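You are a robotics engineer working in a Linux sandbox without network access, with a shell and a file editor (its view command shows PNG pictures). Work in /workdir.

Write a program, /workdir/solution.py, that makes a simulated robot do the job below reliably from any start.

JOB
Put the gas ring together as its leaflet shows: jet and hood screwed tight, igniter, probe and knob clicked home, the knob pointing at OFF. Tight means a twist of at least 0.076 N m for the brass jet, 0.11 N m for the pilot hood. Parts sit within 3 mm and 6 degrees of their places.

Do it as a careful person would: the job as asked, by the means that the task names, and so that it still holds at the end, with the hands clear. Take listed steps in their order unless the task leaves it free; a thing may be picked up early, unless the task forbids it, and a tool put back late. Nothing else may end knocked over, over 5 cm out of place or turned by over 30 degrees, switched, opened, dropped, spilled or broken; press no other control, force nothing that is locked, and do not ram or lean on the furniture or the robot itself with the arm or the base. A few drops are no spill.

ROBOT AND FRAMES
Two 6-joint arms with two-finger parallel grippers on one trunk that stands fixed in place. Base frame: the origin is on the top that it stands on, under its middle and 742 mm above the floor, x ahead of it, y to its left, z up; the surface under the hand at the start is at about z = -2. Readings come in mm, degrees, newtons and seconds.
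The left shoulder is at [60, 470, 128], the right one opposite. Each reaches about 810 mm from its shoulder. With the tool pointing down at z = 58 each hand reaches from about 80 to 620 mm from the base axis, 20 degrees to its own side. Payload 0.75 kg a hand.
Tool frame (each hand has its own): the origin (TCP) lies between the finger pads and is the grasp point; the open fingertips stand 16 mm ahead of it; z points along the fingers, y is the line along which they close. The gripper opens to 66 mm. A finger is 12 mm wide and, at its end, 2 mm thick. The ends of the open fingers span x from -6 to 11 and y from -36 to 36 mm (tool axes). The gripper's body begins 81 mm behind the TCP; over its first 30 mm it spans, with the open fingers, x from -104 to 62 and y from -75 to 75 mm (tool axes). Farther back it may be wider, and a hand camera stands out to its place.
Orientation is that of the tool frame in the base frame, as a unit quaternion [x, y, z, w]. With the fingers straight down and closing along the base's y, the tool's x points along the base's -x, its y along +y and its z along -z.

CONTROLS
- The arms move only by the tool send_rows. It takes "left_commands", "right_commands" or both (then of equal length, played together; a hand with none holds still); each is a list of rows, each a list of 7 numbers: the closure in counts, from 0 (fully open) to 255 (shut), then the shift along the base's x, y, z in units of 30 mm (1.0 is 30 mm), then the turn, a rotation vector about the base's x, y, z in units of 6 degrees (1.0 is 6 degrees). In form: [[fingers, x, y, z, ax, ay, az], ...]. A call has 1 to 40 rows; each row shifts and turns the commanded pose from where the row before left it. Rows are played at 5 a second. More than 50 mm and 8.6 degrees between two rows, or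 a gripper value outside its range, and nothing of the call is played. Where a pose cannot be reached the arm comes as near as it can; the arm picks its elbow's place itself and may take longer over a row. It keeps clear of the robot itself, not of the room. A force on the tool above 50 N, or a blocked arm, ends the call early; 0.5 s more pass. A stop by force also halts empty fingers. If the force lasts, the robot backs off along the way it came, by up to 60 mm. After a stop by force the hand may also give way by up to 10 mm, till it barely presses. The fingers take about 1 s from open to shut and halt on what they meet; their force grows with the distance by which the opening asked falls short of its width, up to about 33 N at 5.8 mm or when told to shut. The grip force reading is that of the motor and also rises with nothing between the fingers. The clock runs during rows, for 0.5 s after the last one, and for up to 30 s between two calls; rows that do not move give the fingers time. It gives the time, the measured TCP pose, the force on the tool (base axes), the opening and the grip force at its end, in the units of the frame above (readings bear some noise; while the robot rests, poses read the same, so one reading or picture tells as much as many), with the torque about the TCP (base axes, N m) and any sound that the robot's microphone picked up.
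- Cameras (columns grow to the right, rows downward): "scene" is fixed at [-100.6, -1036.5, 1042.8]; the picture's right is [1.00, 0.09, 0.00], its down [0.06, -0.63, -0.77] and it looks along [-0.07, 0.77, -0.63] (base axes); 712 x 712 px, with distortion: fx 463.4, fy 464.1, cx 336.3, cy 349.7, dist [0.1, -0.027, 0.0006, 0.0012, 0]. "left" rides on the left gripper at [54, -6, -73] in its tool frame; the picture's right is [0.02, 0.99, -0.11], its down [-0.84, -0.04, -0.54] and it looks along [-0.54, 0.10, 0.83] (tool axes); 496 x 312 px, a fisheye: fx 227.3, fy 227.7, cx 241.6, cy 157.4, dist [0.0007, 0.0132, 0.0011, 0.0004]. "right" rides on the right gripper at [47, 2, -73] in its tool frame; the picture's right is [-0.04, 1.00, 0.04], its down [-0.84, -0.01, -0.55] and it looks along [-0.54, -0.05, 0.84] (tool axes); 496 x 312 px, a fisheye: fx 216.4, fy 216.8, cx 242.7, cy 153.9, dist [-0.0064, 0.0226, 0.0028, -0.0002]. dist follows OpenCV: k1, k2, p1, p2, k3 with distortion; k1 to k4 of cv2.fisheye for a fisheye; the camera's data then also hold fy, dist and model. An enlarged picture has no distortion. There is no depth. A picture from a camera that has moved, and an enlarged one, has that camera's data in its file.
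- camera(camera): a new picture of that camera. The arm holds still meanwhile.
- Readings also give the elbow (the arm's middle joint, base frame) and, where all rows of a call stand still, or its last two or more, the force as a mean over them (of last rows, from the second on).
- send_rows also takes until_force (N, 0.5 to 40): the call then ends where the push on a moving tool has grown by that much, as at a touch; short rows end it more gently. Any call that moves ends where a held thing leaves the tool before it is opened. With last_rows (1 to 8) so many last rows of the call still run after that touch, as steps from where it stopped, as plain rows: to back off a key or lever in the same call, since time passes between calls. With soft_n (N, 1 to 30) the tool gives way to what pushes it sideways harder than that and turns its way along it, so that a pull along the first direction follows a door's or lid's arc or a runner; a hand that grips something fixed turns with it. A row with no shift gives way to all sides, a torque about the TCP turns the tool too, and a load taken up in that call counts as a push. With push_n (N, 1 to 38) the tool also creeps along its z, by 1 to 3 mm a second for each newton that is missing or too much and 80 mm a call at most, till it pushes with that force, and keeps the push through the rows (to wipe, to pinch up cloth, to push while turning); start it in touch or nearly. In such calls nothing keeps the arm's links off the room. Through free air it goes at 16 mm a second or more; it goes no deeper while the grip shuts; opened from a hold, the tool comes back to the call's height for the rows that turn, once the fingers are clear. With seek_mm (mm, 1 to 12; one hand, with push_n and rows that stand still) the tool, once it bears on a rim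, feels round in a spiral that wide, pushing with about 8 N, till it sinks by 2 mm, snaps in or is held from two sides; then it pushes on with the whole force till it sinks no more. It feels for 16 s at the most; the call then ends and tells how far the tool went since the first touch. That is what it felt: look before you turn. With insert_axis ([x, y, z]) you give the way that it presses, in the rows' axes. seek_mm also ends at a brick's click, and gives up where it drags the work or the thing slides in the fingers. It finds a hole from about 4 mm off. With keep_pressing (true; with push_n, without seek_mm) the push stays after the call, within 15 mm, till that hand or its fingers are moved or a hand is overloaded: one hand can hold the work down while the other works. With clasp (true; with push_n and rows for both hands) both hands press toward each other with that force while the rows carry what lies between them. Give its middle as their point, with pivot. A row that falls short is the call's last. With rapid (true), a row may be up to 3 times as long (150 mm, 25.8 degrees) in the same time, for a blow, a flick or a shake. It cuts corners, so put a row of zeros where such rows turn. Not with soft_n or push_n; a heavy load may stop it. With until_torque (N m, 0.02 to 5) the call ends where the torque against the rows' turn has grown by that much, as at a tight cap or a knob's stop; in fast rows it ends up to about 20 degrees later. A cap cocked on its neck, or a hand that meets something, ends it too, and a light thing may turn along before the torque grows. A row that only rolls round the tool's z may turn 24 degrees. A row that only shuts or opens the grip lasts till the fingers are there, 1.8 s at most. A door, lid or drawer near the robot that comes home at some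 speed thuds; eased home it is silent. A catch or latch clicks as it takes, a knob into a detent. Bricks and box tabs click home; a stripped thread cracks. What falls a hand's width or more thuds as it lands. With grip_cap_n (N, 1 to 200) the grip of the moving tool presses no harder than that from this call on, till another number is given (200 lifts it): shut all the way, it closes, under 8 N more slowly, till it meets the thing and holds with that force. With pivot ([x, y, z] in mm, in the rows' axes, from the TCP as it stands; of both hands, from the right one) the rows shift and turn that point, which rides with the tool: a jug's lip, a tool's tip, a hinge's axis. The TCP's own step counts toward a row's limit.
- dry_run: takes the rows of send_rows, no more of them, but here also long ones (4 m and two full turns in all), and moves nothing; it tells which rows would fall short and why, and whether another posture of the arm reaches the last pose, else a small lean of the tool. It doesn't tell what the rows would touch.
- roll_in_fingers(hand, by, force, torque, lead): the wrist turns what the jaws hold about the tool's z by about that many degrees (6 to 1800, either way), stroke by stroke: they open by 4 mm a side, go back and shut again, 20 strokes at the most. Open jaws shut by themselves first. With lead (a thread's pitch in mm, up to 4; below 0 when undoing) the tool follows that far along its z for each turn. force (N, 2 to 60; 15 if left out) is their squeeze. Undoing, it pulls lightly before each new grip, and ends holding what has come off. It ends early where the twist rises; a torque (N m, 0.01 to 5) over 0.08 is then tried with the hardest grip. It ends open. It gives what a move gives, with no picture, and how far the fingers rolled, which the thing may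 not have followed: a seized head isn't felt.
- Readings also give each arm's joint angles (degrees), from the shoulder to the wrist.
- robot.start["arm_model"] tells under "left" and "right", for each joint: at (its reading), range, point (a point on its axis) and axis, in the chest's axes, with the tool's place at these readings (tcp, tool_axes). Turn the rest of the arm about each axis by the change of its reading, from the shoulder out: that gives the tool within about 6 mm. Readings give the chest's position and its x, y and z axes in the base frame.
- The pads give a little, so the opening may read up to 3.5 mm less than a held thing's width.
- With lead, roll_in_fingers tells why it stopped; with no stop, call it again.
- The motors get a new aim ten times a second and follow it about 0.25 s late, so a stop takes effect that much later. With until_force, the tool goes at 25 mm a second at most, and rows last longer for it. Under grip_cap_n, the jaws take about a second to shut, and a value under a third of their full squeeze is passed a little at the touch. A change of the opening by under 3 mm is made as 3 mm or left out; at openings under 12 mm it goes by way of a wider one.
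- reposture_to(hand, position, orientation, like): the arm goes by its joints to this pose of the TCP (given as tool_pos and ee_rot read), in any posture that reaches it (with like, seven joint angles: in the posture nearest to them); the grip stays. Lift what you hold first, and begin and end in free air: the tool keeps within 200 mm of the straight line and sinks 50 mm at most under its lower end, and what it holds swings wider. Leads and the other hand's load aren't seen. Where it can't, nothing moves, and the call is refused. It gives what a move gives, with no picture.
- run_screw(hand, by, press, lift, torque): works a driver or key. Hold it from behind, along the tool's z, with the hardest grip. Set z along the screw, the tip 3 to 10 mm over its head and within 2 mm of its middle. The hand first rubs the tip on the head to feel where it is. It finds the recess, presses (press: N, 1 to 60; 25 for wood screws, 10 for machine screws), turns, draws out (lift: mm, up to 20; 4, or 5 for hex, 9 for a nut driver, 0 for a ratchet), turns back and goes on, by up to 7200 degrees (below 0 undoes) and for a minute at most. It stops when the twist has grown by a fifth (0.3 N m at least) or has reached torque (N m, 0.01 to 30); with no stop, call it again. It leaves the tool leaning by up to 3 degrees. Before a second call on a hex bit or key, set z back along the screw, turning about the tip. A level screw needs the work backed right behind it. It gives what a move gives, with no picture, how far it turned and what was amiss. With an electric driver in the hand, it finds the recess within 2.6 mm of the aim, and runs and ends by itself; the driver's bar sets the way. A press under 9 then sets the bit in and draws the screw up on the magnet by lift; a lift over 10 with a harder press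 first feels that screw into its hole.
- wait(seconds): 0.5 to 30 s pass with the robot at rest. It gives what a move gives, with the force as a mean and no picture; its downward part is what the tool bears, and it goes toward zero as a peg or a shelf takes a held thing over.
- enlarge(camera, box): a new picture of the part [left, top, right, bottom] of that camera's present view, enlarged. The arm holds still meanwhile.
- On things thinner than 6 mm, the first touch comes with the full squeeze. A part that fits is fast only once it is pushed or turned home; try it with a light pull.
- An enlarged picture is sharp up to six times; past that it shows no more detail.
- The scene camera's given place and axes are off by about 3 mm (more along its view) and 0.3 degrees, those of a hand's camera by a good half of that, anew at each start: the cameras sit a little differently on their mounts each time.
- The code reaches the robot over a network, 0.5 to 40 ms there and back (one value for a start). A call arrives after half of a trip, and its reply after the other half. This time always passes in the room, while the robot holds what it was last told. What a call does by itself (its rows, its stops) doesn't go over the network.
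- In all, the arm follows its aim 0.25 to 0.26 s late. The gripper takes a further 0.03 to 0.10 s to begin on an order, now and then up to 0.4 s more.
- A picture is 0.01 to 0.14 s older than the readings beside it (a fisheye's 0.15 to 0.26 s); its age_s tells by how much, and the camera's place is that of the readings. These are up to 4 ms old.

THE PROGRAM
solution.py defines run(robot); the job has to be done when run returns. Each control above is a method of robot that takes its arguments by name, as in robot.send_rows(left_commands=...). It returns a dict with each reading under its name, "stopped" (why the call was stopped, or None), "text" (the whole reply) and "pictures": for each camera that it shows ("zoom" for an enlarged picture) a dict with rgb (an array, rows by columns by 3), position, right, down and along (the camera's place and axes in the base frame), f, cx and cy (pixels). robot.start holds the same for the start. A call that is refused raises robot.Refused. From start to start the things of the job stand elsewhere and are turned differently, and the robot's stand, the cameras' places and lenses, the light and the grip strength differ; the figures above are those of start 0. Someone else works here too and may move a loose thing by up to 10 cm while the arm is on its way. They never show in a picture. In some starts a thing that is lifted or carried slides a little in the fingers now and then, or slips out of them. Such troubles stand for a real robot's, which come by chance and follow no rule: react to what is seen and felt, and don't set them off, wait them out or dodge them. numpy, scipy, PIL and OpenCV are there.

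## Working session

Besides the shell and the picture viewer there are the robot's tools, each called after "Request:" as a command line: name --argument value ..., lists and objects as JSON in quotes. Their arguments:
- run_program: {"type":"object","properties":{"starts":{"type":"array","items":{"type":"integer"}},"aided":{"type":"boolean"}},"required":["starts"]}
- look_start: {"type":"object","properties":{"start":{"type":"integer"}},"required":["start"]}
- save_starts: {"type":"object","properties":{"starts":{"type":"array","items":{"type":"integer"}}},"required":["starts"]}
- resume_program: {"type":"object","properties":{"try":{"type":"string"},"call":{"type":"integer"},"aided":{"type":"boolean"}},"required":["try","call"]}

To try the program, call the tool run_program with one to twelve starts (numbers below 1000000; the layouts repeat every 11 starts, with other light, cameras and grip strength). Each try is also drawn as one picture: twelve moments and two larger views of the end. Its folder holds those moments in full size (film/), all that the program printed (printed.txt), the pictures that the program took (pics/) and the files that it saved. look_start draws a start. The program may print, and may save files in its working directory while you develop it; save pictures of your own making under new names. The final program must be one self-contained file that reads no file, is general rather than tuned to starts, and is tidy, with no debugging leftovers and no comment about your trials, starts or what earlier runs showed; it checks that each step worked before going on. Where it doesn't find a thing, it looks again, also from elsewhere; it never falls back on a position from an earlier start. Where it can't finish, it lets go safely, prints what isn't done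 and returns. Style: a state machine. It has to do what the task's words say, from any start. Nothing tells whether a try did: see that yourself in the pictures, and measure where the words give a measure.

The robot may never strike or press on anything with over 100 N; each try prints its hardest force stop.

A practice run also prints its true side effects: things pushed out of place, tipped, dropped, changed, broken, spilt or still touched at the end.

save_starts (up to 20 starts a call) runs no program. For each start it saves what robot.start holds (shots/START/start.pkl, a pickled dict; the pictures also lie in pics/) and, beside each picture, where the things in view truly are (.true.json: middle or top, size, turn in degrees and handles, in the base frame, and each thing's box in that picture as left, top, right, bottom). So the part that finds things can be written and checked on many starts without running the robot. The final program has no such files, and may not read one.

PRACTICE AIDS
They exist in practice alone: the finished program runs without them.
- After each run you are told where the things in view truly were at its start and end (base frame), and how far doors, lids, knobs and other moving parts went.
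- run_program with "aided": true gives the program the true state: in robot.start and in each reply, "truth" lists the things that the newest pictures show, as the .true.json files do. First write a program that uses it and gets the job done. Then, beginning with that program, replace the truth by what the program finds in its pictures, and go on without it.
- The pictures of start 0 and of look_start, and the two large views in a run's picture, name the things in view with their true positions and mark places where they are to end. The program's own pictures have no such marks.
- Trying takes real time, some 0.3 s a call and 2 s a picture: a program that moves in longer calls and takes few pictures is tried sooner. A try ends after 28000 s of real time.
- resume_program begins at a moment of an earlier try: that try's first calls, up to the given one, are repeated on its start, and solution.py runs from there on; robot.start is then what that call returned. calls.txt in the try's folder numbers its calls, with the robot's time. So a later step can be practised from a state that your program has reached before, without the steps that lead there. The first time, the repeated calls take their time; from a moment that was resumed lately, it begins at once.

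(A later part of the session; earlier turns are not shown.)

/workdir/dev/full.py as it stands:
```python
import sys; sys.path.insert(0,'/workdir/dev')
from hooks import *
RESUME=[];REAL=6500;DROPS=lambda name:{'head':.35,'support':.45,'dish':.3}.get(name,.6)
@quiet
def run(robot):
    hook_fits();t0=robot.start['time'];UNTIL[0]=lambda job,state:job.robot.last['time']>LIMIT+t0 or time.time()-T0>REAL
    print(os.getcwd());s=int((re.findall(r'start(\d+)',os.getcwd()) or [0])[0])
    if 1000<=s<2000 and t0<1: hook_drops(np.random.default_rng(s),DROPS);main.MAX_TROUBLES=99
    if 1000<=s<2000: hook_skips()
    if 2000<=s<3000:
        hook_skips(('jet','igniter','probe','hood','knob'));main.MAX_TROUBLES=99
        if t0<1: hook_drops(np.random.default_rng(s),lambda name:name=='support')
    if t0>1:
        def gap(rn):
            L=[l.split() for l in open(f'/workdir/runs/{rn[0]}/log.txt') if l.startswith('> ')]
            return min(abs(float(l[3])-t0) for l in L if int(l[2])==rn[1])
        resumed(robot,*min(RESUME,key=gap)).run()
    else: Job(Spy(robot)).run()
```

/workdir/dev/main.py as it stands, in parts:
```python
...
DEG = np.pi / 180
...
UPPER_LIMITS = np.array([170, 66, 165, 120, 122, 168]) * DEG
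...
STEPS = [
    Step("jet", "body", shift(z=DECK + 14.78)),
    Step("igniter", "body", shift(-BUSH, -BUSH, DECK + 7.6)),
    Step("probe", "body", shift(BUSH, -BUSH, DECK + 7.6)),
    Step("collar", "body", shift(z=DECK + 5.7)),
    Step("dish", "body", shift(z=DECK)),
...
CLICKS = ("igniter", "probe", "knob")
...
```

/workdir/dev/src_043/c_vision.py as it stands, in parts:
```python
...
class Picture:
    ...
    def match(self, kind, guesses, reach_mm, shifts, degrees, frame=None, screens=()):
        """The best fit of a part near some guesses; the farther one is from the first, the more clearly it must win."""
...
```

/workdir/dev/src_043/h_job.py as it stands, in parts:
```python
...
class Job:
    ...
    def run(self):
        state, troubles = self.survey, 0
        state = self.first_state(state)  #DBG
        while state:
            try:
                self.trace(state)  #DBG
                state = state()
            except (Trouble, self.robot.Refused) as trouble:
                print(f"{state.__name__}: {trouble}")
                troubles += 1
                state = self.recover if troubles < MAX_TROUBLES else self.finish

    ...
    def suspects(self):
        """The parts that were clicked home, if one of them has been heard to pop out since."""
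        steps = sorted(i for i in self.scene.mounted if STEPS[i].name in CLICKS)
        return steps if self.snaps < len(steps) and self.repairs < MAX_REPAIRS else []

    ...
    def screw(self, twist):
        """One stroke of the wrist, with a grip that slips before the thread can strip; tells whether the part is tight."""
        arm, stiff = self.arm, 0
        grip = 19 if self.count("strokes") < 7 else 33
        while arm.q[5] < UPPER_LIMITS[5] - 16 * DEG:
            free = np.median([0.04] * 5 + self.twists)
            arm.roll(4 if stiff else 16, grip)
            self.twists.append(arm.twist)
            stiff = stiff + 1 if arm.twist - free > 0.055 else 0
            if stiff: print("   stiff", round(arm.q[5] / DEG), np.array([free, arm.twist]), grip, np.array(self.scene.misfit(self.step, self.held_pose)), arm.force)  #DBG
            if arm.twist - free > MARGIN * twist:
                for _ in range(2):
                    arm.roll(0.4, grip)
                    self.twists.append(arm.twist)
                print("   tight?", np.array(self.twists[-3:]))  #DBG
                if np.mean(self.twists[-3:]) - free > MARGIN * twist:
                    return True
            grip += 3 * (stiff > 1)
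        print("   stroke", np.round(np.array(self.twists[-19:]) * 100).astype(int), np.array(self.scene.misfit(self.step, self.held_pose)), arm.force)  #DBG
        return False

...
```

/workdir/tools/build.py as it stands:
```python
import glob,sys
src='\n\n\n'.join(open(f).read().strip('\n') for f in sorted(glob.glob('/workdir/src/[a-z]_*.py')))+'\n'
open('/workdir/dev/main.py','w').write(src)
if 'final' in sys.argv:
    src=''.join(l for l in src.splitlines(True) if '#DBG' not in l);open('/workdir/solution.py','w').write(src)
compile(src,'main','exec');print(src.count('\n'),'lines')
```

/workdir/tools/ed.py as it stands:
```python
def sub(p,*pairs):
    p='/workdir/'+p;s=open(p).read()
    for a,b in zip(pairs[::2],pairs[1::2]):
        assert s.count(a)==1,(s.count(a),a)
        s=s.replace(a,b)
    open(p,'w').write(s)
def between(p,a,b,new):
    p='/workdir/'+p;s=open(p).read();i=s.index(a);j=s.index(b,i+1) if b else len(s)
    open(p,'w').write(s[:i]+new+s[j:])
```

View /workdir/runs/043_start78/film.png

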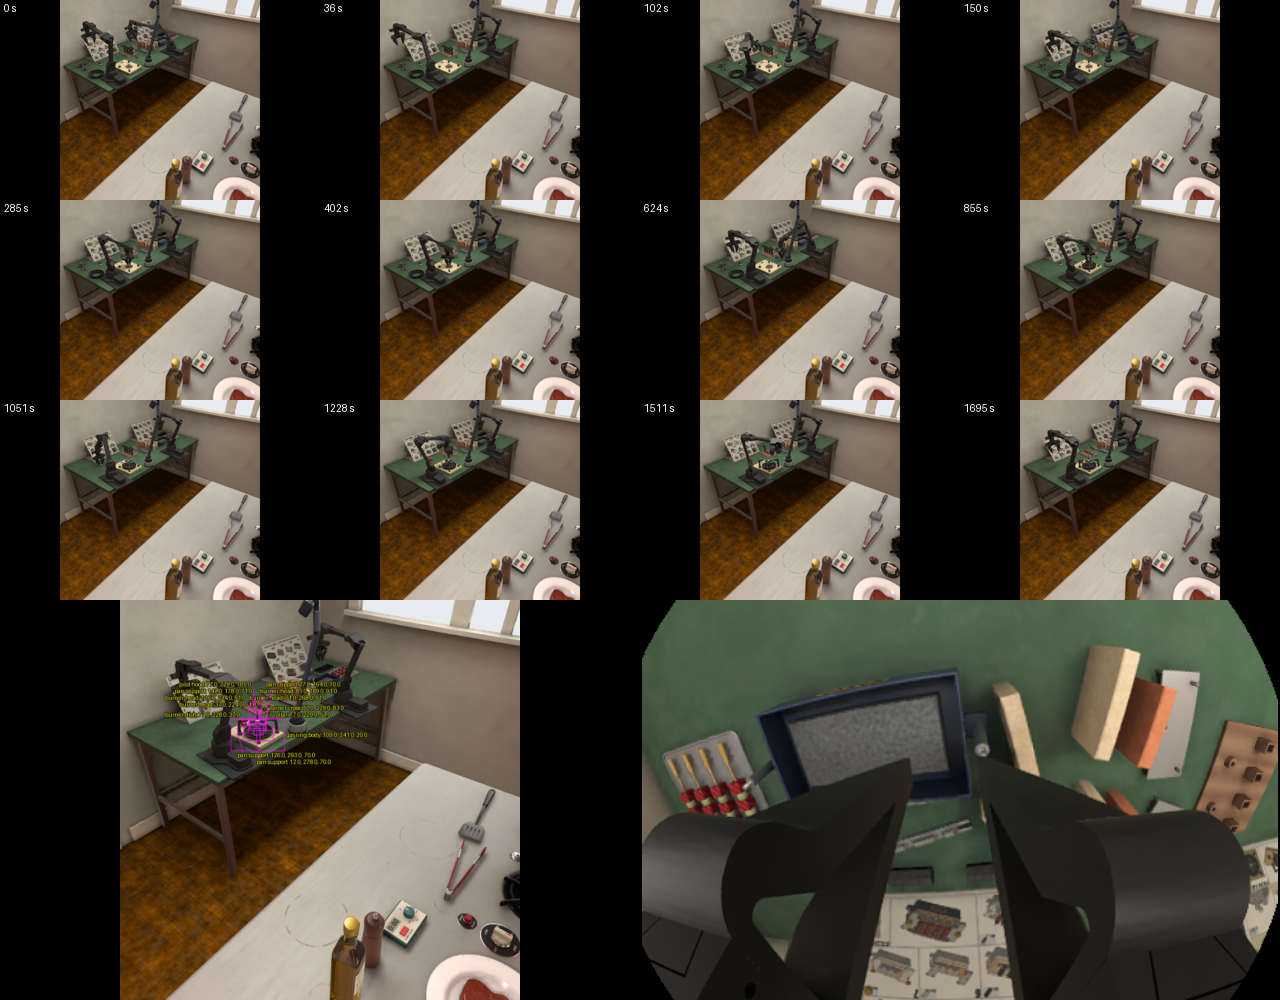

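```bash
cd /workdir; grep -n -B26 -A42 '383 send_rows' runs/043_start78/log.txt | sed 's/  */ /g' | cut -c1-150 | grep -v review; echo; grep -n -B22 -A14 '> search 589' runs/043_start75/log.txt | sed 's/  */ /g'| cut -c1-140 | grep -v review; echo; grep -n -B14 -A60 '^inspect:' runs/043_start79/log.txt | sed 's/  */ /g' | cut -c1-130
```

```text
79-#15 held 0.72 17.4 [-0.62 0.28 -0.1 0.04 -0.83 0. ]
80-> fasten 313 351.1 1061
81- stiff 164 [0.05 0.12] 19 [1.07 0.05 1.21 0. ] [ 1.4 -6.5 3.3]
82- stroke [ 0 -3 0 2 -3 2 6 8 9 6 7 9 6 5 -1 0 -4 -2 12] [1.07 0.05 1.21 0. ] [ 1.4 -6.5 3.3]
83-> release 333 369.3 1092
84-> plan 338 373.1 1095
85-PLAN jet 0 cost 0.8 L to 0 True lean 1 [ 86.03 226.89 41.74] [ 86.48 225.91 41.69]
86-> approach 338 373.1 1095
87-#16 part 0.63 1.0 [-0.1 0.02 -1.1 0.33 0.49 0. ]
88-#17 part 0.65 1.0 [-0.42 0.11 0.08 -0.19 0.38 -0. ]
89-> take 345 385.8 1104
90- at part -0.4 [-0.84 -0.57 0.38 0.04 0.15 0.09] [-0.1 -1.1 4.6]
91-#18 held 0.7 17.4 [ 0.13 0.3 -0.77 0.41 0.73 0. ]
92-> fasten 355 393.0 1110
93- stiff -71 [0.05 0.14] 19 [ 1.56 -1.63 1.64 0. ] [-0.7 2.3 2.7]
94- stiff -67 [0.05 0.13] 19 [ 1.3 -1.68 1.9 0. ] [ 0.2 -0.7 -0.4]
95- stiff -31 [0.05 0.13] 22 [ 1.27 -1.87 1.95 0. ] [-0.9 -0.6 -0.3]
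96- stiff 5 [0.05 0.19] 22 [ 4.3 -1.76 2.13 0. ] [-0.5 4.2 0.5]
97- tight? [0.19 0.17 0.14]
98- stiff 26 [0.05 0.13] 22 [ 5.75 -2.58 2.12 0. ] [0.5 4.3 4.2]
99- stiff 63 [0.05 0.11] 22 [ 7.93 -2.89 1.75 0. ] [5.4 4. 2.1]
100- stiff 66 [0.05 0.21] 22 [ 8.35 -2.93 1.66 0. ] [6.9 4.5 3.4]
101- tight? [0.21 0.13 0.16]
102- stiff 70 [0.06 0.17] 25 [ 8.98 -3.27 1.67 0. ] [7.5 3.3 0.2]
103- tight? [0.17 0.09 0.1 ]
104- stiff 75 [0.06 0.16] 28 [ 9.76 -3.21 1.7 0. ] [10.4 5.2 -0.1]
105: [383 send_rows] ['stopped in row 2 (left hand): the held thing left the tool; the commanded pose is now the measured one']
106-fasten: the left arm was stopped: stopped in row 2 (left hand): the held thing left the tool; the commanded pose is now the measured one
107-> recover 383 418.1 1155
108-> release 383 418.1 1155
109-> plan 389 422.9 1158
110-PLAN jet 0 cost 6.5 L to 0 True lean 1 [ 97.45 227.68 38.81] [ 86.48 225.91 41.69]
111-> approach 389 422.9 1159
112-#19 part 0.21 1.0 [-12.28 2.13 13.19 -6.25 -25.43 -0. ]
113-> recover 392 430.5 1164
114- guess [2.24 0.75 1. ] [ 80.29 226.34 -6.77]
115-#20 body again 0.74 [-6.14 1.17 0.61 -0.02 0.03 -0.48]
116-> plan 396 439.5 1173
117-PLAN jet 0 cost 8.6 L to 0 False lean 11 [ 91.23 227.96 39.42] [ 80.24 226.28 42.3 ]
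118-> approach 396 439.5 1173
119-#21 part 0.34 1.0 [-3.93 2.37 -6.09 -1.93 -5.3 -0. ]
120-> search 400 450.2 1180
121-> take_stock 422 464.8 1198
124-#22#23#24 sight 0 [0.73 0.74 0.74] [64, 72, 68] [-0. -0.12 -0.57 -0.1 0.03 -0. ]
125- found jet 0.72 [ 80.25 226.17 49.68] [-0. -0. 1.] False
126-> examine 422 464.8 1199
127-> plan 422 464.8 1199
128-PLAN jet 0 cost 0.8 L to 0 True lean 0 [ 80.25 226.16 41.74] [ 80.24 226.28 42.3 ]
129-> approach 422 464.8 1199
130-#25 part 0.63 1.0 [ 0.14 1.5 -0.56 -0.65 0.34 0. ]
131-#26 part 0.6 1.0 [ 0.48 0.15 -0.72 0.55 0.08 -0. ]
132-> take 429 474.4 1206
133- at part 0.0 [-0.24 -0.1 -0.03 -0.08 0.24 0.26] [ 0.7 -0.6 4.7]
134-#27 held 0.72 17.0 [-0.06 0.31 -1.33 0.53 0.69 0. ]
135-> fasten 439 481.7 1214
136- stiff -121 [0.06 0.15] 19 [ 1.6 -0.94 1.23 0. ] [ 0.3 -1.5 1. ]
137- stiff -117 [0.06 0.23] 19 [ 1.53 -0.94 1.27 0. ] [ 1.1 -0.7 4.3]
138- tight? [0.23 0.15 0.17]
139-> release 444 485.8 1221
140-> check 449 489.5 1224
141-#28 body 0.78 [ 0.43 1.29 -0.61 -0.02 -0.03 -0.01]
142- base 0.78 [ 0. 0. -0.03 -0.02 -0.04 -0. ]
143-#29 part 0.67 1.0 [ 0.19 0.57 -1.53 0.18 0.36 -0. ]
144- CHECK jet [ 0.6 -1.53 0.4 0. ] [] []
145-> plan 452 490.5 1226
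146-PLAN igniter 1 cost 6.0 R to None False lean 0 [367.51 -88.18 1.46] [170. -48.22 -7.56]
147-> approach 452 490.5 1226

180-#40 held 0.73 10.5 [-0.05 0.06 -0.02 0.03 0.02 -0. ]
181-> seat 559 607.8 1424
182-#41 held 0.71 10.5 [-0.08 0.03 0.15 0.06 0.1 -0. ]
183-#42 body 0.74 [-0.17 0. -0.07 0.01 0.01 0.05]
184- base 0.77 [ 0.01 0.01 -0.06 0.01 0.01 -0.01]
185- entry [-0.27 -0.07 8.59 -0. 0.06 -0.27] [ 0.7 -1.2 3.6]
186- stuck [-0.01 0.45 -9.08] [ 0.2 1.3 11.9]
187- [571 send_rows] ['heard: snap']
188- down [ 0.3 0.2 0.98 -0.1 0.04 0.09] [ 1.1 -0.9 9.8] 2
189-#43 held 0.68 10.5 [ 0.14 0. -0.42 0.03 -0.24 0. ]
190- SEAT probe [0.32 1.4 0.24 0. ]
191-> fasten 575 620.3 1442
192-> release 575 620.3 1442
193-> check 582 626.3 1447
194-#44 body 0.72 [ 0.02 0.13 0.35 -0.02 -0. -0.05]
195- base 0.76 [ 0. 0. -0.02 -0.01 0.01 -0. ]
196-#45 part 0.68 0.79 [ 0.06 0.08 1.93 -0.06 -0.4 -0. ]
197- CHECK probe [0.1 1.93 0.41 0. ] [] []
198-> plan 585 627.3 1450
199-PLAN collar 3 cost 4.5 L to 3 True lean 7 [178.19 348.48 -4.29] [267.62 166.52 34.49]
200-> approach 585 627.3 1450
201-#46 part 0.07 0.21 [10.75 -0.06 0.09 0.03 0.17 -3.43]
202:> search 589 633.5 1455
203-> take_stock 612 651.8 1477
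204- found collar 0.77 [136.82 299.99 15.57] [-0. -0. 1.] True
205-> examine 612 651.8 1531
206- settled collar 0.77 [136.87 300.59 15.68] [ 0. -0. 1.] 0.6
207- found collar 0.77 [136.87 300.59 15.68] [ 0. -0. 1.] False
208-> examine 635 702.5 1575
209-> plan 635 702.5 1575
210-PLAN collar 3 cost 3.0 L to 3 True lean 0 [136.88 300.55 -3.31] [267.62 166.52 34.49]
211-> approach 635 702.5 1575
212-#47 part 0.73 0.93 [ 0. -0.31 -0.15 0.16 -0.08 0.01]
213-#48 part 0.72 0.57 [-0.03 0.43 -0.17 0.07 0.06 -0.03]
214-> take 641 717.8 1586
215- at part 0.0 [ 0.15 -0.26 -0.04 0.05 0.1 0.15] [ 0.8 -1.7 4.9]
216-#49 held 0.75 33.3 [-0.15 -0.14 0.14 -0.07 -0.05 -0.17]

594- skew -0.6 [0. 0.] -0.03099503740937574 [-3.6 5.7 3.8]
595-> release 1612 1614.5 2960
596-> check 1617 1622.2 2975
597-#203 body 0.71 [ 0.36 0.06 0.4 -0.11 0.01 -0.01]
598- base 0.75 [-0.05 0.1 -0.08 -0.01 0.02 -0.08]
599-#204 part 0.75 0.86 [ 0.02 -0.42 0.77 0.09 0.21 -0.5 ]
600- CHECK knob [ 0.42 0.77 0.23 -0.5 ] [-0.15 -0.17] [ 0.04 -0.26 0.07 0.06]
601-> inspect 1620 1623.2 2978
602-#205#206#207 sight 9 [0.75 0.77 0.74] [144, 139, 130] [-0.09 0.06 -0.31 0.07 -0.33 -0. ]
603-#208#209#210 sight 8 [0.78 0.74 0.74] [144, 135, 134] [-0.09 0.09 -0.03 0.26 0.05 -0. ]
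604-#211#212#213 sight 7 [0.75 0.63 0.75] [140, 144, 137] [-0.21 -0.12 -0.37 0.11 -0.22 -0. ]
605-#214#215#216 sight 6 [0.81 0.76 0.76] [136, 138, 136] [-0.2 0.03 -0.28 0.15 -0.24 0. ]
606-#217#218 sight 11 [0.78 0.78] [78, 73] [ 0.35 -0.25 -0.53 -0.44 -2.56 -0.21]
607-#219 sight 14 [0.73] [90] [-0.48 -0.34 4.43 -0.5 -0.58 0.15]
608:inspect: a support is not in its seat
609-> plan 1642 1644.6 3005
610-PLAN support 14 cost 0.0 L to 14 True lean 0 [326.49 131.17 21.48] [326.49 131.17 21.48]
611-> approach 1642 1644.6 3005
612-#220 part 0.6 1.0 [-0.75 0.23 1.24 -0.11 1.28 -0.33]
613-#221 part 0.62 1.0 [-1.07 -0.03 -1.13 0. 0.8 0.22]
614-> take 1649 1657.6 3015
615- at part 0.4 [ 0.06 0.25 -0.4 -0.13 -0.13 -0.02] [ 0.6 -0.3 3.5]
616-#222 held 0.71 8.6 [-2.58 0.11 -0.72 0.6 5. 0.31]
617-> lift 1659 1665.2 3027
618- socket [0.75 0.04] [-1.5 0.3 -6.1]
619-#223 held 0.76 8.6 [ 0.22 -0.09 -0.31 -0.1 0.16 -0.16]
620-> carry 1677 1678.2 3063
621-#224 held 0.78 8.6 [ 0.39 0.03 0.2 -0.12 -0.48 -0.02]
622-> seat 1681 1686.2 3073
623-#225 held 0.75 8.6 [-0.4 -0.05 -0.15 -0.03 0.43 -0.02]
624-#226 body 0.74 [ 0.16 0.4 -0.23 0.02 -0. -0.05]
625- base 0.71 [ 0.41 0.34 -0.01 0.01 0. -0.29]
626- entry [-0.02 0.12 18.42 -0.22 -0.03 -0.09] [ 0.4 -1.3 2.5]
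627- down [ 0.01 -0.31 0.89 0.07 0.09 -0.08] [ 1.1 -2.1 9.7] 3
628-#227 held 0.7 8.6 [ 0.47 0.1 0.14 -0.26 -0.38 0.15]
629- SEAT support [ 0.73 0.72 0.52 -0.21]
630-> fasten 1704 1704.6 3118
631-> release 1704 1704.6 3118
632-> check 1712 1712.4 3133
633-#228 body 0.68 [-0.37 -0.33 0.2 -0. -0.03 0.22]
634- base 0.71 [ 0.06 0.07 -0.04 0.02 0.01 -0.04]
635-#229 part 0.57 1.0 [-0.15 -0.3 0.5 0.12 -1.24 -0.05]
636- CHECK support [ 0.33 0.5 1.24 -0.05] [-0.15 -0.17] [ 0.04 -0.26 0.07 0.06]
637-> inspect 1715 1713.4 3136
638-#230#231#232 sight 9 [0.78 0.76 0.72] [143, 139, 130] [-0.07 0.25 -0.53 0.46 -0.33 -0. ]
639-#233#234#235 sight 8 [0.69 0.74 0.75] [144, 134, 134] [-0.15 0.17 -0.23 0.35 0.05 -0. ]
640-#236#237#238 sight 7 [0.76 0.77 0.75] [139, 144, 137] [-0.21 -0.09 -0.16 0.12 -0.08 -0. ]
641-#239#240#241 sight 6 [0.66 0.77 0.77] [136, 139, 135] [-0.15 0.04 -0.04 -0.23 -0.22 0. ]
642-#242#243 sight 11 [0.74 0.77] [83, 79] [ 0.23 -0.48 -1.3 -0.87 -2.21 -0.07]
643-#244#245#246 sight 12 [0.72 0.75 0.77] [70, 72, 78] [-0.16 -0.13 0.15 0.05 0.11 -1.24]
644-#247#248#249 sight 13 [0.71 0.78 0.79] [79, 75, 80] [ 0.15 0.48 -1.14 0.54 -2.18 0.03]
645-#250#251 sight 14 [0.62 0.7 ] [68, 47] [-0.31 -0.12 -0.44 -0.13 0.01 0.38]
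646-> plan 1737 1736.6 3167
647-> finish 1737 1736.6 3167
648-The gas ring is assembled.
```

```bash
cd /workdir; python3 - <<'E'
import re,cv2,numpy as np
ims=[]
for s in range(74,84):
    L=open(f'runs/043_start{s}/log.txt').readlines();i=max(k for k,l in enumerate(L) if 'CHECK knob' in l)
    n=int(re.match(r'#(\d+)',L[i-3])[1]);im=cv2.imread(f'runs/043_start{s}/fit{n:03d}.jpg');ims.append(cv2.resize(im,(320,320),interpolation=cv2.INTER_AREA))
cv2.imwrite('pics/m.png',np.vstack([np.hstack(ims[:5]),np.hstack(ims[5:])]))
E
```

```text
(no output)
```

View /workdir/pics/m.png

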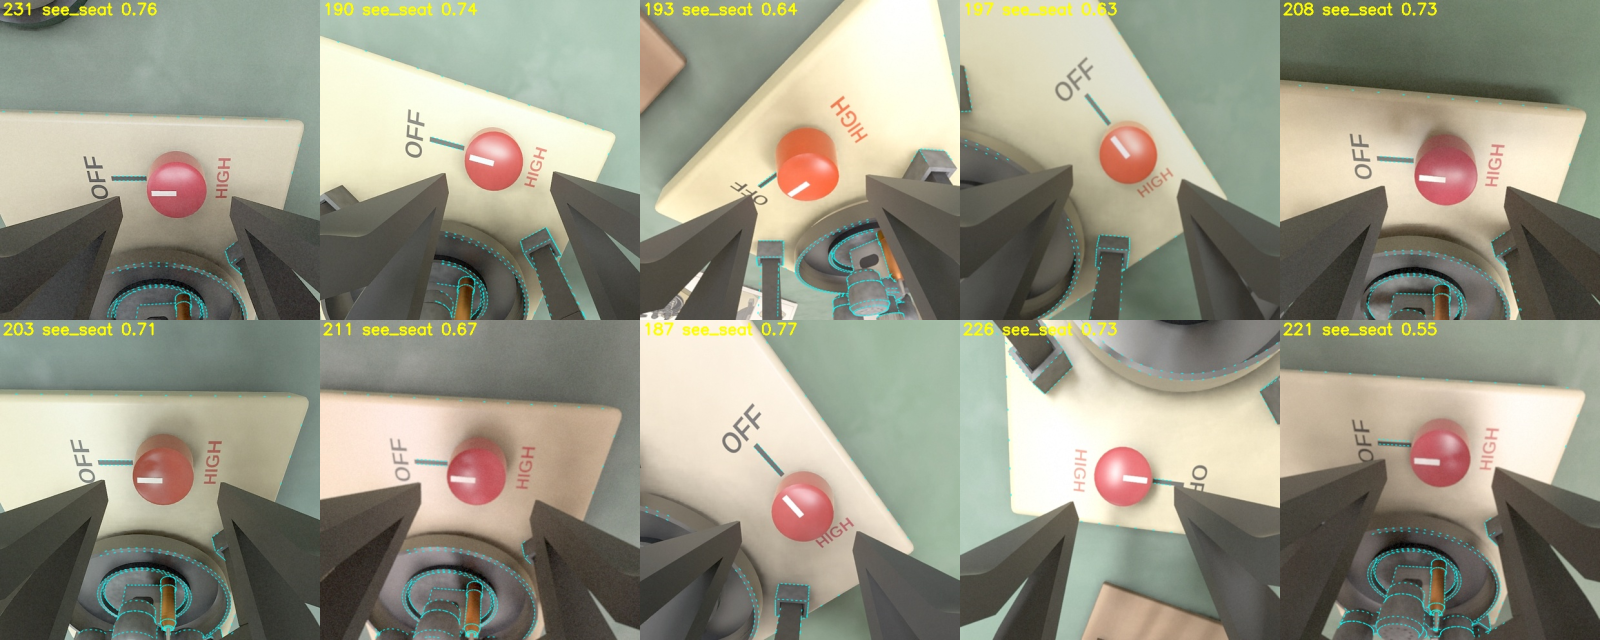

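```bash
cd /workdir; python3 - <<'E'
import re,glob,numpy as np,collections
D=collections.defaultdict(list)
for f in sorted(glob.glob('runs/0[34]*/log.txt')):
    if f<'runs/038': continue
    name=None
    for l in open(f):
        w=l.split()
        if w and w[0]=='PLAN': name=w[1]
        if w and w[0] in('stroke','stiff'):
            a=float(re.findall(r'\[([^\]]*)\]',l)[1].split()[0]);D[name,w[0]].append(a)
            if a>4.5: print(f[5:-8],name,re.sub(' +',' ',l.strip())[:120])
for k,v in D.items(): print(k,len(v),np.percentile(v,[50,90,97,100]))
E
grep -l 'pop' runs/*/log.txt | head -20; grep -h 'pop' runs/0[34]*/log.txt | head; grep -nE '^> plan|CHECK (probe|knob)' runs/043_start83/log.txt | grep -A1 CHECK; grep -n '^> inspect' runs/043_start83/log.txt
```

```text
042_start72 jet stiff -61 [0.03 0.23] 19 [ 8.15 -2.46 2.06 0. ] [ 2. -5.6 9.3]
043_start78 jet stiff 26 [0.05 0.13] 22 [ 5.75 -2.58 2.12 0. ] [0.5 4.3 4.2]
043_start78 jet stiff 63 [0.05 0.11] 22 [ 7.93 -2.89 1.75 0. ] [5.4 4. 2.1]
043_start78 jet stiff 66 [0.05 0.21] 22 [ 8.35 -2.93 1.66 0. ] [6.9 4.5 3.4]
043_start78 jet stiff 70 [0.06 0.17] 25 [ 8.98 -3.27 1.67 0. ] [7.5 3.3 0.2]
043_start78 jet stiff 75 [0.06 0.16] 28 [ 9.76 -3.21 1.7 0. ] [10.4 5.2 -0.1]
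('jet', 'stiff') 228 [0.655  2.367  4.2838 9.76  ]
('jet', 'stroke') 131 [0.67  1.66  2.412 3.76 ]
('hood', 'stroke') 128 [0.95   1.779  2.4352 3.46  ]
('hood', 'stiff') 227 [0.97   1.84   2.6876 3.29  ]
162:   CHECK probe [0.39 0.71 2.7  0.  ] [] []
163:> plan 524 537.3 1307
--
633:   CHECK knob [ 0.17  0.29  0.08 -0.51] [0.01 0.12] [-0.13  0.65 -0.27  0.5 ]
643:> plan 1726 1709.1 3063
522:> inspect 1429 1412.2 2566
585:> inspect 1606 1582.2 2833
634:> inspect 1704 1691.1 3030
```

```bash
cd /workdir; python3 - <<'E'
import sys;sys.path.insert(0,'tools')
from ed import *
sub('src/h_job.py','''        """One stroke of the wrist, with a grip that slips before the thread can strip; tells whether the part is tight."""
        arm, stiff = self.arm, 0
''','''        """One stroke of the wrist; tells whether the part is tight.

        The grip slips before the thread can strip, and the stroke ends where slipping fingers walk off the axis.
        """
        arm, start, stiff = self.arm, self.arm.tool, 0
''','while arm.q[5] < UPPER_LIMITS[5] - 16 * DEG:','while arm.q[5] < UPPER_LIMITS[5] - 16 * DEG and norm((arm.tool - start)[:2, 3]) < 4.5:',
'''        """The parts that were clicked home, if one of them has been heard to pop out since."""
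        steps = sorted(i for i in self.scene.mounted if STEPS[i].name in CLICKS)''',
'''        """The parts that were clicked home, the last one first, if one of them has been heard to pop out since."""
        steps = sorted((i for i in self.scene.mounted if STEPS[i].name in CLICKS), reverse=True)''',
'''            except (Trouble, self.robot.Refused) as trouble:
''','''            except (Trouble, ValueError, self.robot.Refused) as trouble:  # ValueError: a fit with nothing to go on
''')
E
python3 tools/build.py; (cat dev/full.py; cat <<'E'
LIMIT=260;REAL=1500
RESUME=[('043_start83',524),('043_start83',1726)]
_resumed=resumed
def resumed(*a):
    job=_resumed(*a);job.arms[0].snaps-=1;main.MAX_REPAIRS=3
    return job
E
) > solution.py
```

```text
2400 lines
```

Request:
resume_program --try "043_start83" --call 524

```text
start 83: the program ran to its end; ended at 806 s after 240 calls; force stops 0; side effects: none; picture: runs/044_start83/film.png
truly, at the start (base frame, mm): gas ring body middle [318.0, 59.0, 26.0], turned -103.0 degrees; air collar middle [522.0, 411.0, 17.0], turned 34.0 degrees; burner dish middle [316.0, 347.0, 10.0], turned 170.0 degrees; burner cross middle [467.0, 280.0, 20.0], turned -96.0 degrees; burner head middle [499.0, 195.0, 7.0], turned 74.0 degrees; burner head middle [514.0, 146.0, 7.0], turned -84.0 degrees; burner head middle [503.0, -34.0, 7.0], turned 2.0 degrees; burner head middle [518.0, 36.0, 7.0], turned -76.0 degrees; pan support middle [302.0, -182.0, 50.0], turned -93.0 degrees; pan support middle [349.0, -185.0, 50.0], turned -93.0 degrees; pan support middle [396.0, -187.0, 50.0], turned -93.0 degrees; pan support middle [443.0, -189.0, 50.0], turned -93.0 degrees; brass jet middle [137.0, -43.0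, 6.0], turned 33.0 degrees; pilot hood middle [212.0, -187.0, 5.0], turned 120.0 degrees; spark igniter middle [324.0, -289.0, 33.0], turned -66.0 degrees; flame probe middle [408.0, -250.0, 33.0], turned 156.0 degrees
truly, at the end (base frame, mm): gas ring body middle [318.0, 59.0, 26.0], turned -103.0 degrees; air collar middle [157.0, 122.0, 17.0], turned -175.0 degrees; burner dish middle [316.0, 347.0, 10.0], turned 170.0 degrees; burner cross middle [467.0, 280.0, 20.0], turned -96.0 degrees; burner head middle [499.0, 195.0, 7.0], turned 74.0 degrees; burner head middle [514.0, 146.0, 7.0], turned -84.0 degrees; burner head middle [503.0, -34.0, 7.0], turned 2.0 degrees; burner head middle [518.0, 36.0, 7.0], turned -76.0 degrees; pan support middle [302.0, -182.0, 50.0], turned -93.0 degrees; pan support middle [349.0, -185.0, 50.0], turned -93.0 degrees; pan support middle [396.0, -187.0, 50.0], turned -93.0 degrees; pan support middle [443.0, -189.0, 50.0], turned -93.0 degrees; brass jet middle [318.0, 93.0, 53.0], turned -145.0 degrees; pilot hood middle [212.0, -187.0, 5.0], turned 120.0 degrees; spark igniter middle [301.0, 119.0, 65.0], turned -43.0 degrees; gas knob middle [619.0, 370.0, 9.0], turned -71.0 degrees

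-
```

```bash
cd /workdir; sed 's/  */ /g' runs/044_start83/log.txt | cut -c1-110 | head -120
```

```text
/workdir/runs/044_start83
> approach 524 537.4 479
#1 part 0.74 0.43 [-0.37 -0.26 0.45 0.14 -0.29 0.04]
#2 part 0.75 0.43 [-0.33 0.12 0.01 0.05 -0.01 0.04]
> take 532 551.7 490
 at part -1.3 [ 0.48 1.53 1.28 -0.07 0.02 -0.21] [ 2.5 -0.8 2.9]
#3 held 0.71 32.9 [-0.11 0.27 0.32 0.1 0.18 0.23]
> lift 542 559.4 496
> carry 546 562.4 499
> seat 549 575.2 513
#4 held 0.78 32.9 [ 0.03 0. 0.06 0.05 -0.05 -0.05]
#5 body 0.71 [ 0.21 -0.01 0.13 0.03 0.01 -0.22]
 base 0.7 [-0. 0.02 -0.04 0.01 0. -0.04]
 entry [-0.09 -0.36 10.34 -0.08 -0.14 0.14] [-0.8 -0.2 2.4]
 down [-0.09 -0.36 10.34 -0.08 -0.14 0.14] [-0.8 -0.2 2.4] 1
#6 held 0.79 32.9 [-0. -0.01 0.04 -0.05 0.03 -0.02]
 SEAT collar [ 0.36 10.31 0.12 0.17]
seat: the collar did not go into its seat
> recover 576 593.7 533
 guess [1.89 0.69 1. ] [317.25 89.19 -2.93]
#7 body again 0.69 [-0.55 0.34 -0.51 -0.04 -0.07 0.13]
> carry 580 599.0 542
> set_down 582 607.6 551
#8 held 0.75 32.9 [ 0.01 0.01 -0.02 -0.01 0.03 0.02]
 set [-0.29 -0.2 -0.07 0.07 -0.01 0.19] [ 1.2 0.5 13.7]
> release 593 615.9 560
> plan 600 621.1 563
> repair 600 621.1 563
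> plan 600 621.1 563
PLAN probe 2 cost 0.5 L to 2 True lean 0 [290.35 72.75 37.67] [290.35 72.75 37.67]
> approach 600 621.1 564
#9 part 0.64 0.86 [ 1.09 -0.31 -0.08 0.06 -1.97 0. ]
#10 part 0.66 0.86 [-0.15 0.14 1.29 0.02 -0.84 0. ]
> take 606 629.1 570
 at part -0.2 [ 0.11 -0.03 0.16 0.15 -0.36 0.05] [ 0.5 -0.8 4.1]
#11 held 0.69 10.3 [-0.44 0.28 -0.07 -0.12 0.22 0. ]
> fasten 619 638.6 578
 press [1.33 1.29 2.52 0. ] [ 1.1 -2.2 10.7] 1
 press [1.36 1.2 2.55 0. ] [ 2.2 -4.8 18.5] 1
 press [1.51 1.18 2.46 0. ] [ 2.1 -4.5 19.2] 1
 press [1.87 1.11 2.68 0. ] [ 3.5 -6.4 24.3] 1
> release 627 650.4 595
> check 633 654.9 599
#12 body 0.7 [ 0.22 -0.38 0.61 0.01 0.01 0.06]
 base 0.69 [-0. 0. 0.01 -0.01 -0. -0.01]
#13 part 0.66 0.86 [ 0.51 0.07 0.49 -0.15 -1.66 0. ]
 CHECK probe [0.51 0.49 1.66 0. ] [] []
> plan 636 655.9 601
> repair 636 655.9 601
> plan 636 655.9 601
PLAN igniter 1 cost 0.5 L to 1 True lean 0 [300.04 116.04 38.29] [300.04 116.04 38.29]
> approach 636 655.9 601
#14 part 0.62 1.0 [-0.9 0.18 1.34 -0.16 0.99 -0. ]
#15 part 0.58 0.93 [-0.02 -0.15 -0.21 0.16 0.11 0. ]
> take 642 660.8 606
 at part -0.4 [ 0.1 -0.16 0.38 0.15 -0.07 0.12] [ 1.3 -1.2 3.7]
#16 held 0.62 10.3 [-0.78 0.34 -0.25 -0.06 -1.56 -0. ]
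> fasten 652 668.1 613
 press [0.94 1.28 0.63 0. ] [-1.1 2. 10.5] 1
 press [0.93 1.18 0.63 0. ] [-2.4 1.6 12. ] 1
 press [0.99 1. 0.71 0. ] [-0.9 -0.6 15.9] 1
 press [1.19 0.82 0.87 0. ] [ 4.1 -5. 21.6] 1
 press [1.09 0.42 0.87 0. ] [ 0.9 -1.4 23.9] 1
> release 662 682.8 641
> check 670 688.6 648
#17 body 0.71 [ 0.36 0.15 -0.29 -0.01 -0.03 0.08]
 base 0.7 [ 0.01 -0.01 0.02 0.02 -0.02 -0.01]
#18 part 0.63 1.0 [-0.02 0.08 1.88 -0.01 -0.43 0. ]
 CHECK igniter [0.08 1.88 0.43 0. ] [] []
> plan 673 689.6 649
> repair 673 689.6 649
> plan 673 689.6 649
PLAN probe 2 cost 0.5 L to 2 True lean 0 [290.02 72.19 38.02] [290.02 72.19 38.02]
> approach 673 689.6 650
#19 part 0.64 0.86 [ 0.31 0.14 -1.13 -0.11 -0.48 -0. ]
#20 part 0.67 0.86 [ 0.08 -0.29 2.17 -0. -1.02 0. ]
> take 679 694.6 654
 at part -0.2 [ 0.04 1.03 0.19 -0.04 0.13 -0.01] [ 0.4 -1.1 3.6]
#21 held 0.69 10.3 [-0.34 0.32 0.31 0.94 0.69 0. ]
> fasten 689 701.8 660
 press [0.5 0.6 1.76 0. ] [ 1.7 -2.8 12.4] 1
 press [0.51 0.58 1.68 0. ] [ 2.1 -4.2 17.6] 1
 press [0.56 0.6 1.77 0. ] [-1.1 1.1 16.3] 1
 press [0.67 0.58 1.65 0. ] [ 1. -1.4 19.4] 1
 press [0.88 0.59 1.63 0. ] [ 4.5 -8. 25.8] 1
> release 699 716.3 684
> check 707 722.1 689
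#22 body 0.7 [-0.24 -0.03 0.18 -0.02 -0.01 -0.05]
 base 0.69 [-0. 0.01 0.01 -0.02 0. 0.01]
#23 part 0.66 0.86 [ 0.48 0.08 0.41 -0.14 -0.83 0. ]
 CHECK probe [0.49 0.41 0.84 0. ] [] []
> plan 710 723.1 691
PLAN collar 3 cost 2.9 L to 3 True lean 10 [139.65 56.28 -0.68] [316.79 89.13 36.28]
> approach 710 723.1 691
#24 part 0.16 0.0 [-22.58 -3.71 -0.24 -0.2 0.15 -13.17]
> search 714 730.1 697
> take_stock 736 746.1 715
 review hood 0.7 [0.52]
 found collar 0.74 [155.37 120.1 17.49] [-0. -0. 1.] True
> examine 736 746.1 764
 settled collar 0.73 [155.73 119.38 18.04] [ 0. -0. 1.] 1.1
 found collar 0.73 [155.73 119.38 18.04] [ 0. -0. 1.] False
> examine 758 791.0 803
> plan 758 791.0 803
PLAN collar 3 cost 2.9 L to 3 True lean 10 [155.74 119.33 -0.83] [316.79 89.13 36.28]
> approach 758 791.0 803
#25 part 0.8 0.21 [ 0.52 -0.13 -0.05 0.11 0.06 -0. ]
#26 part 0.81 0.21 [-0.08 -0.08 -0.2 0.02 0.01 0.01]
> take 764 806.3 814

-
```

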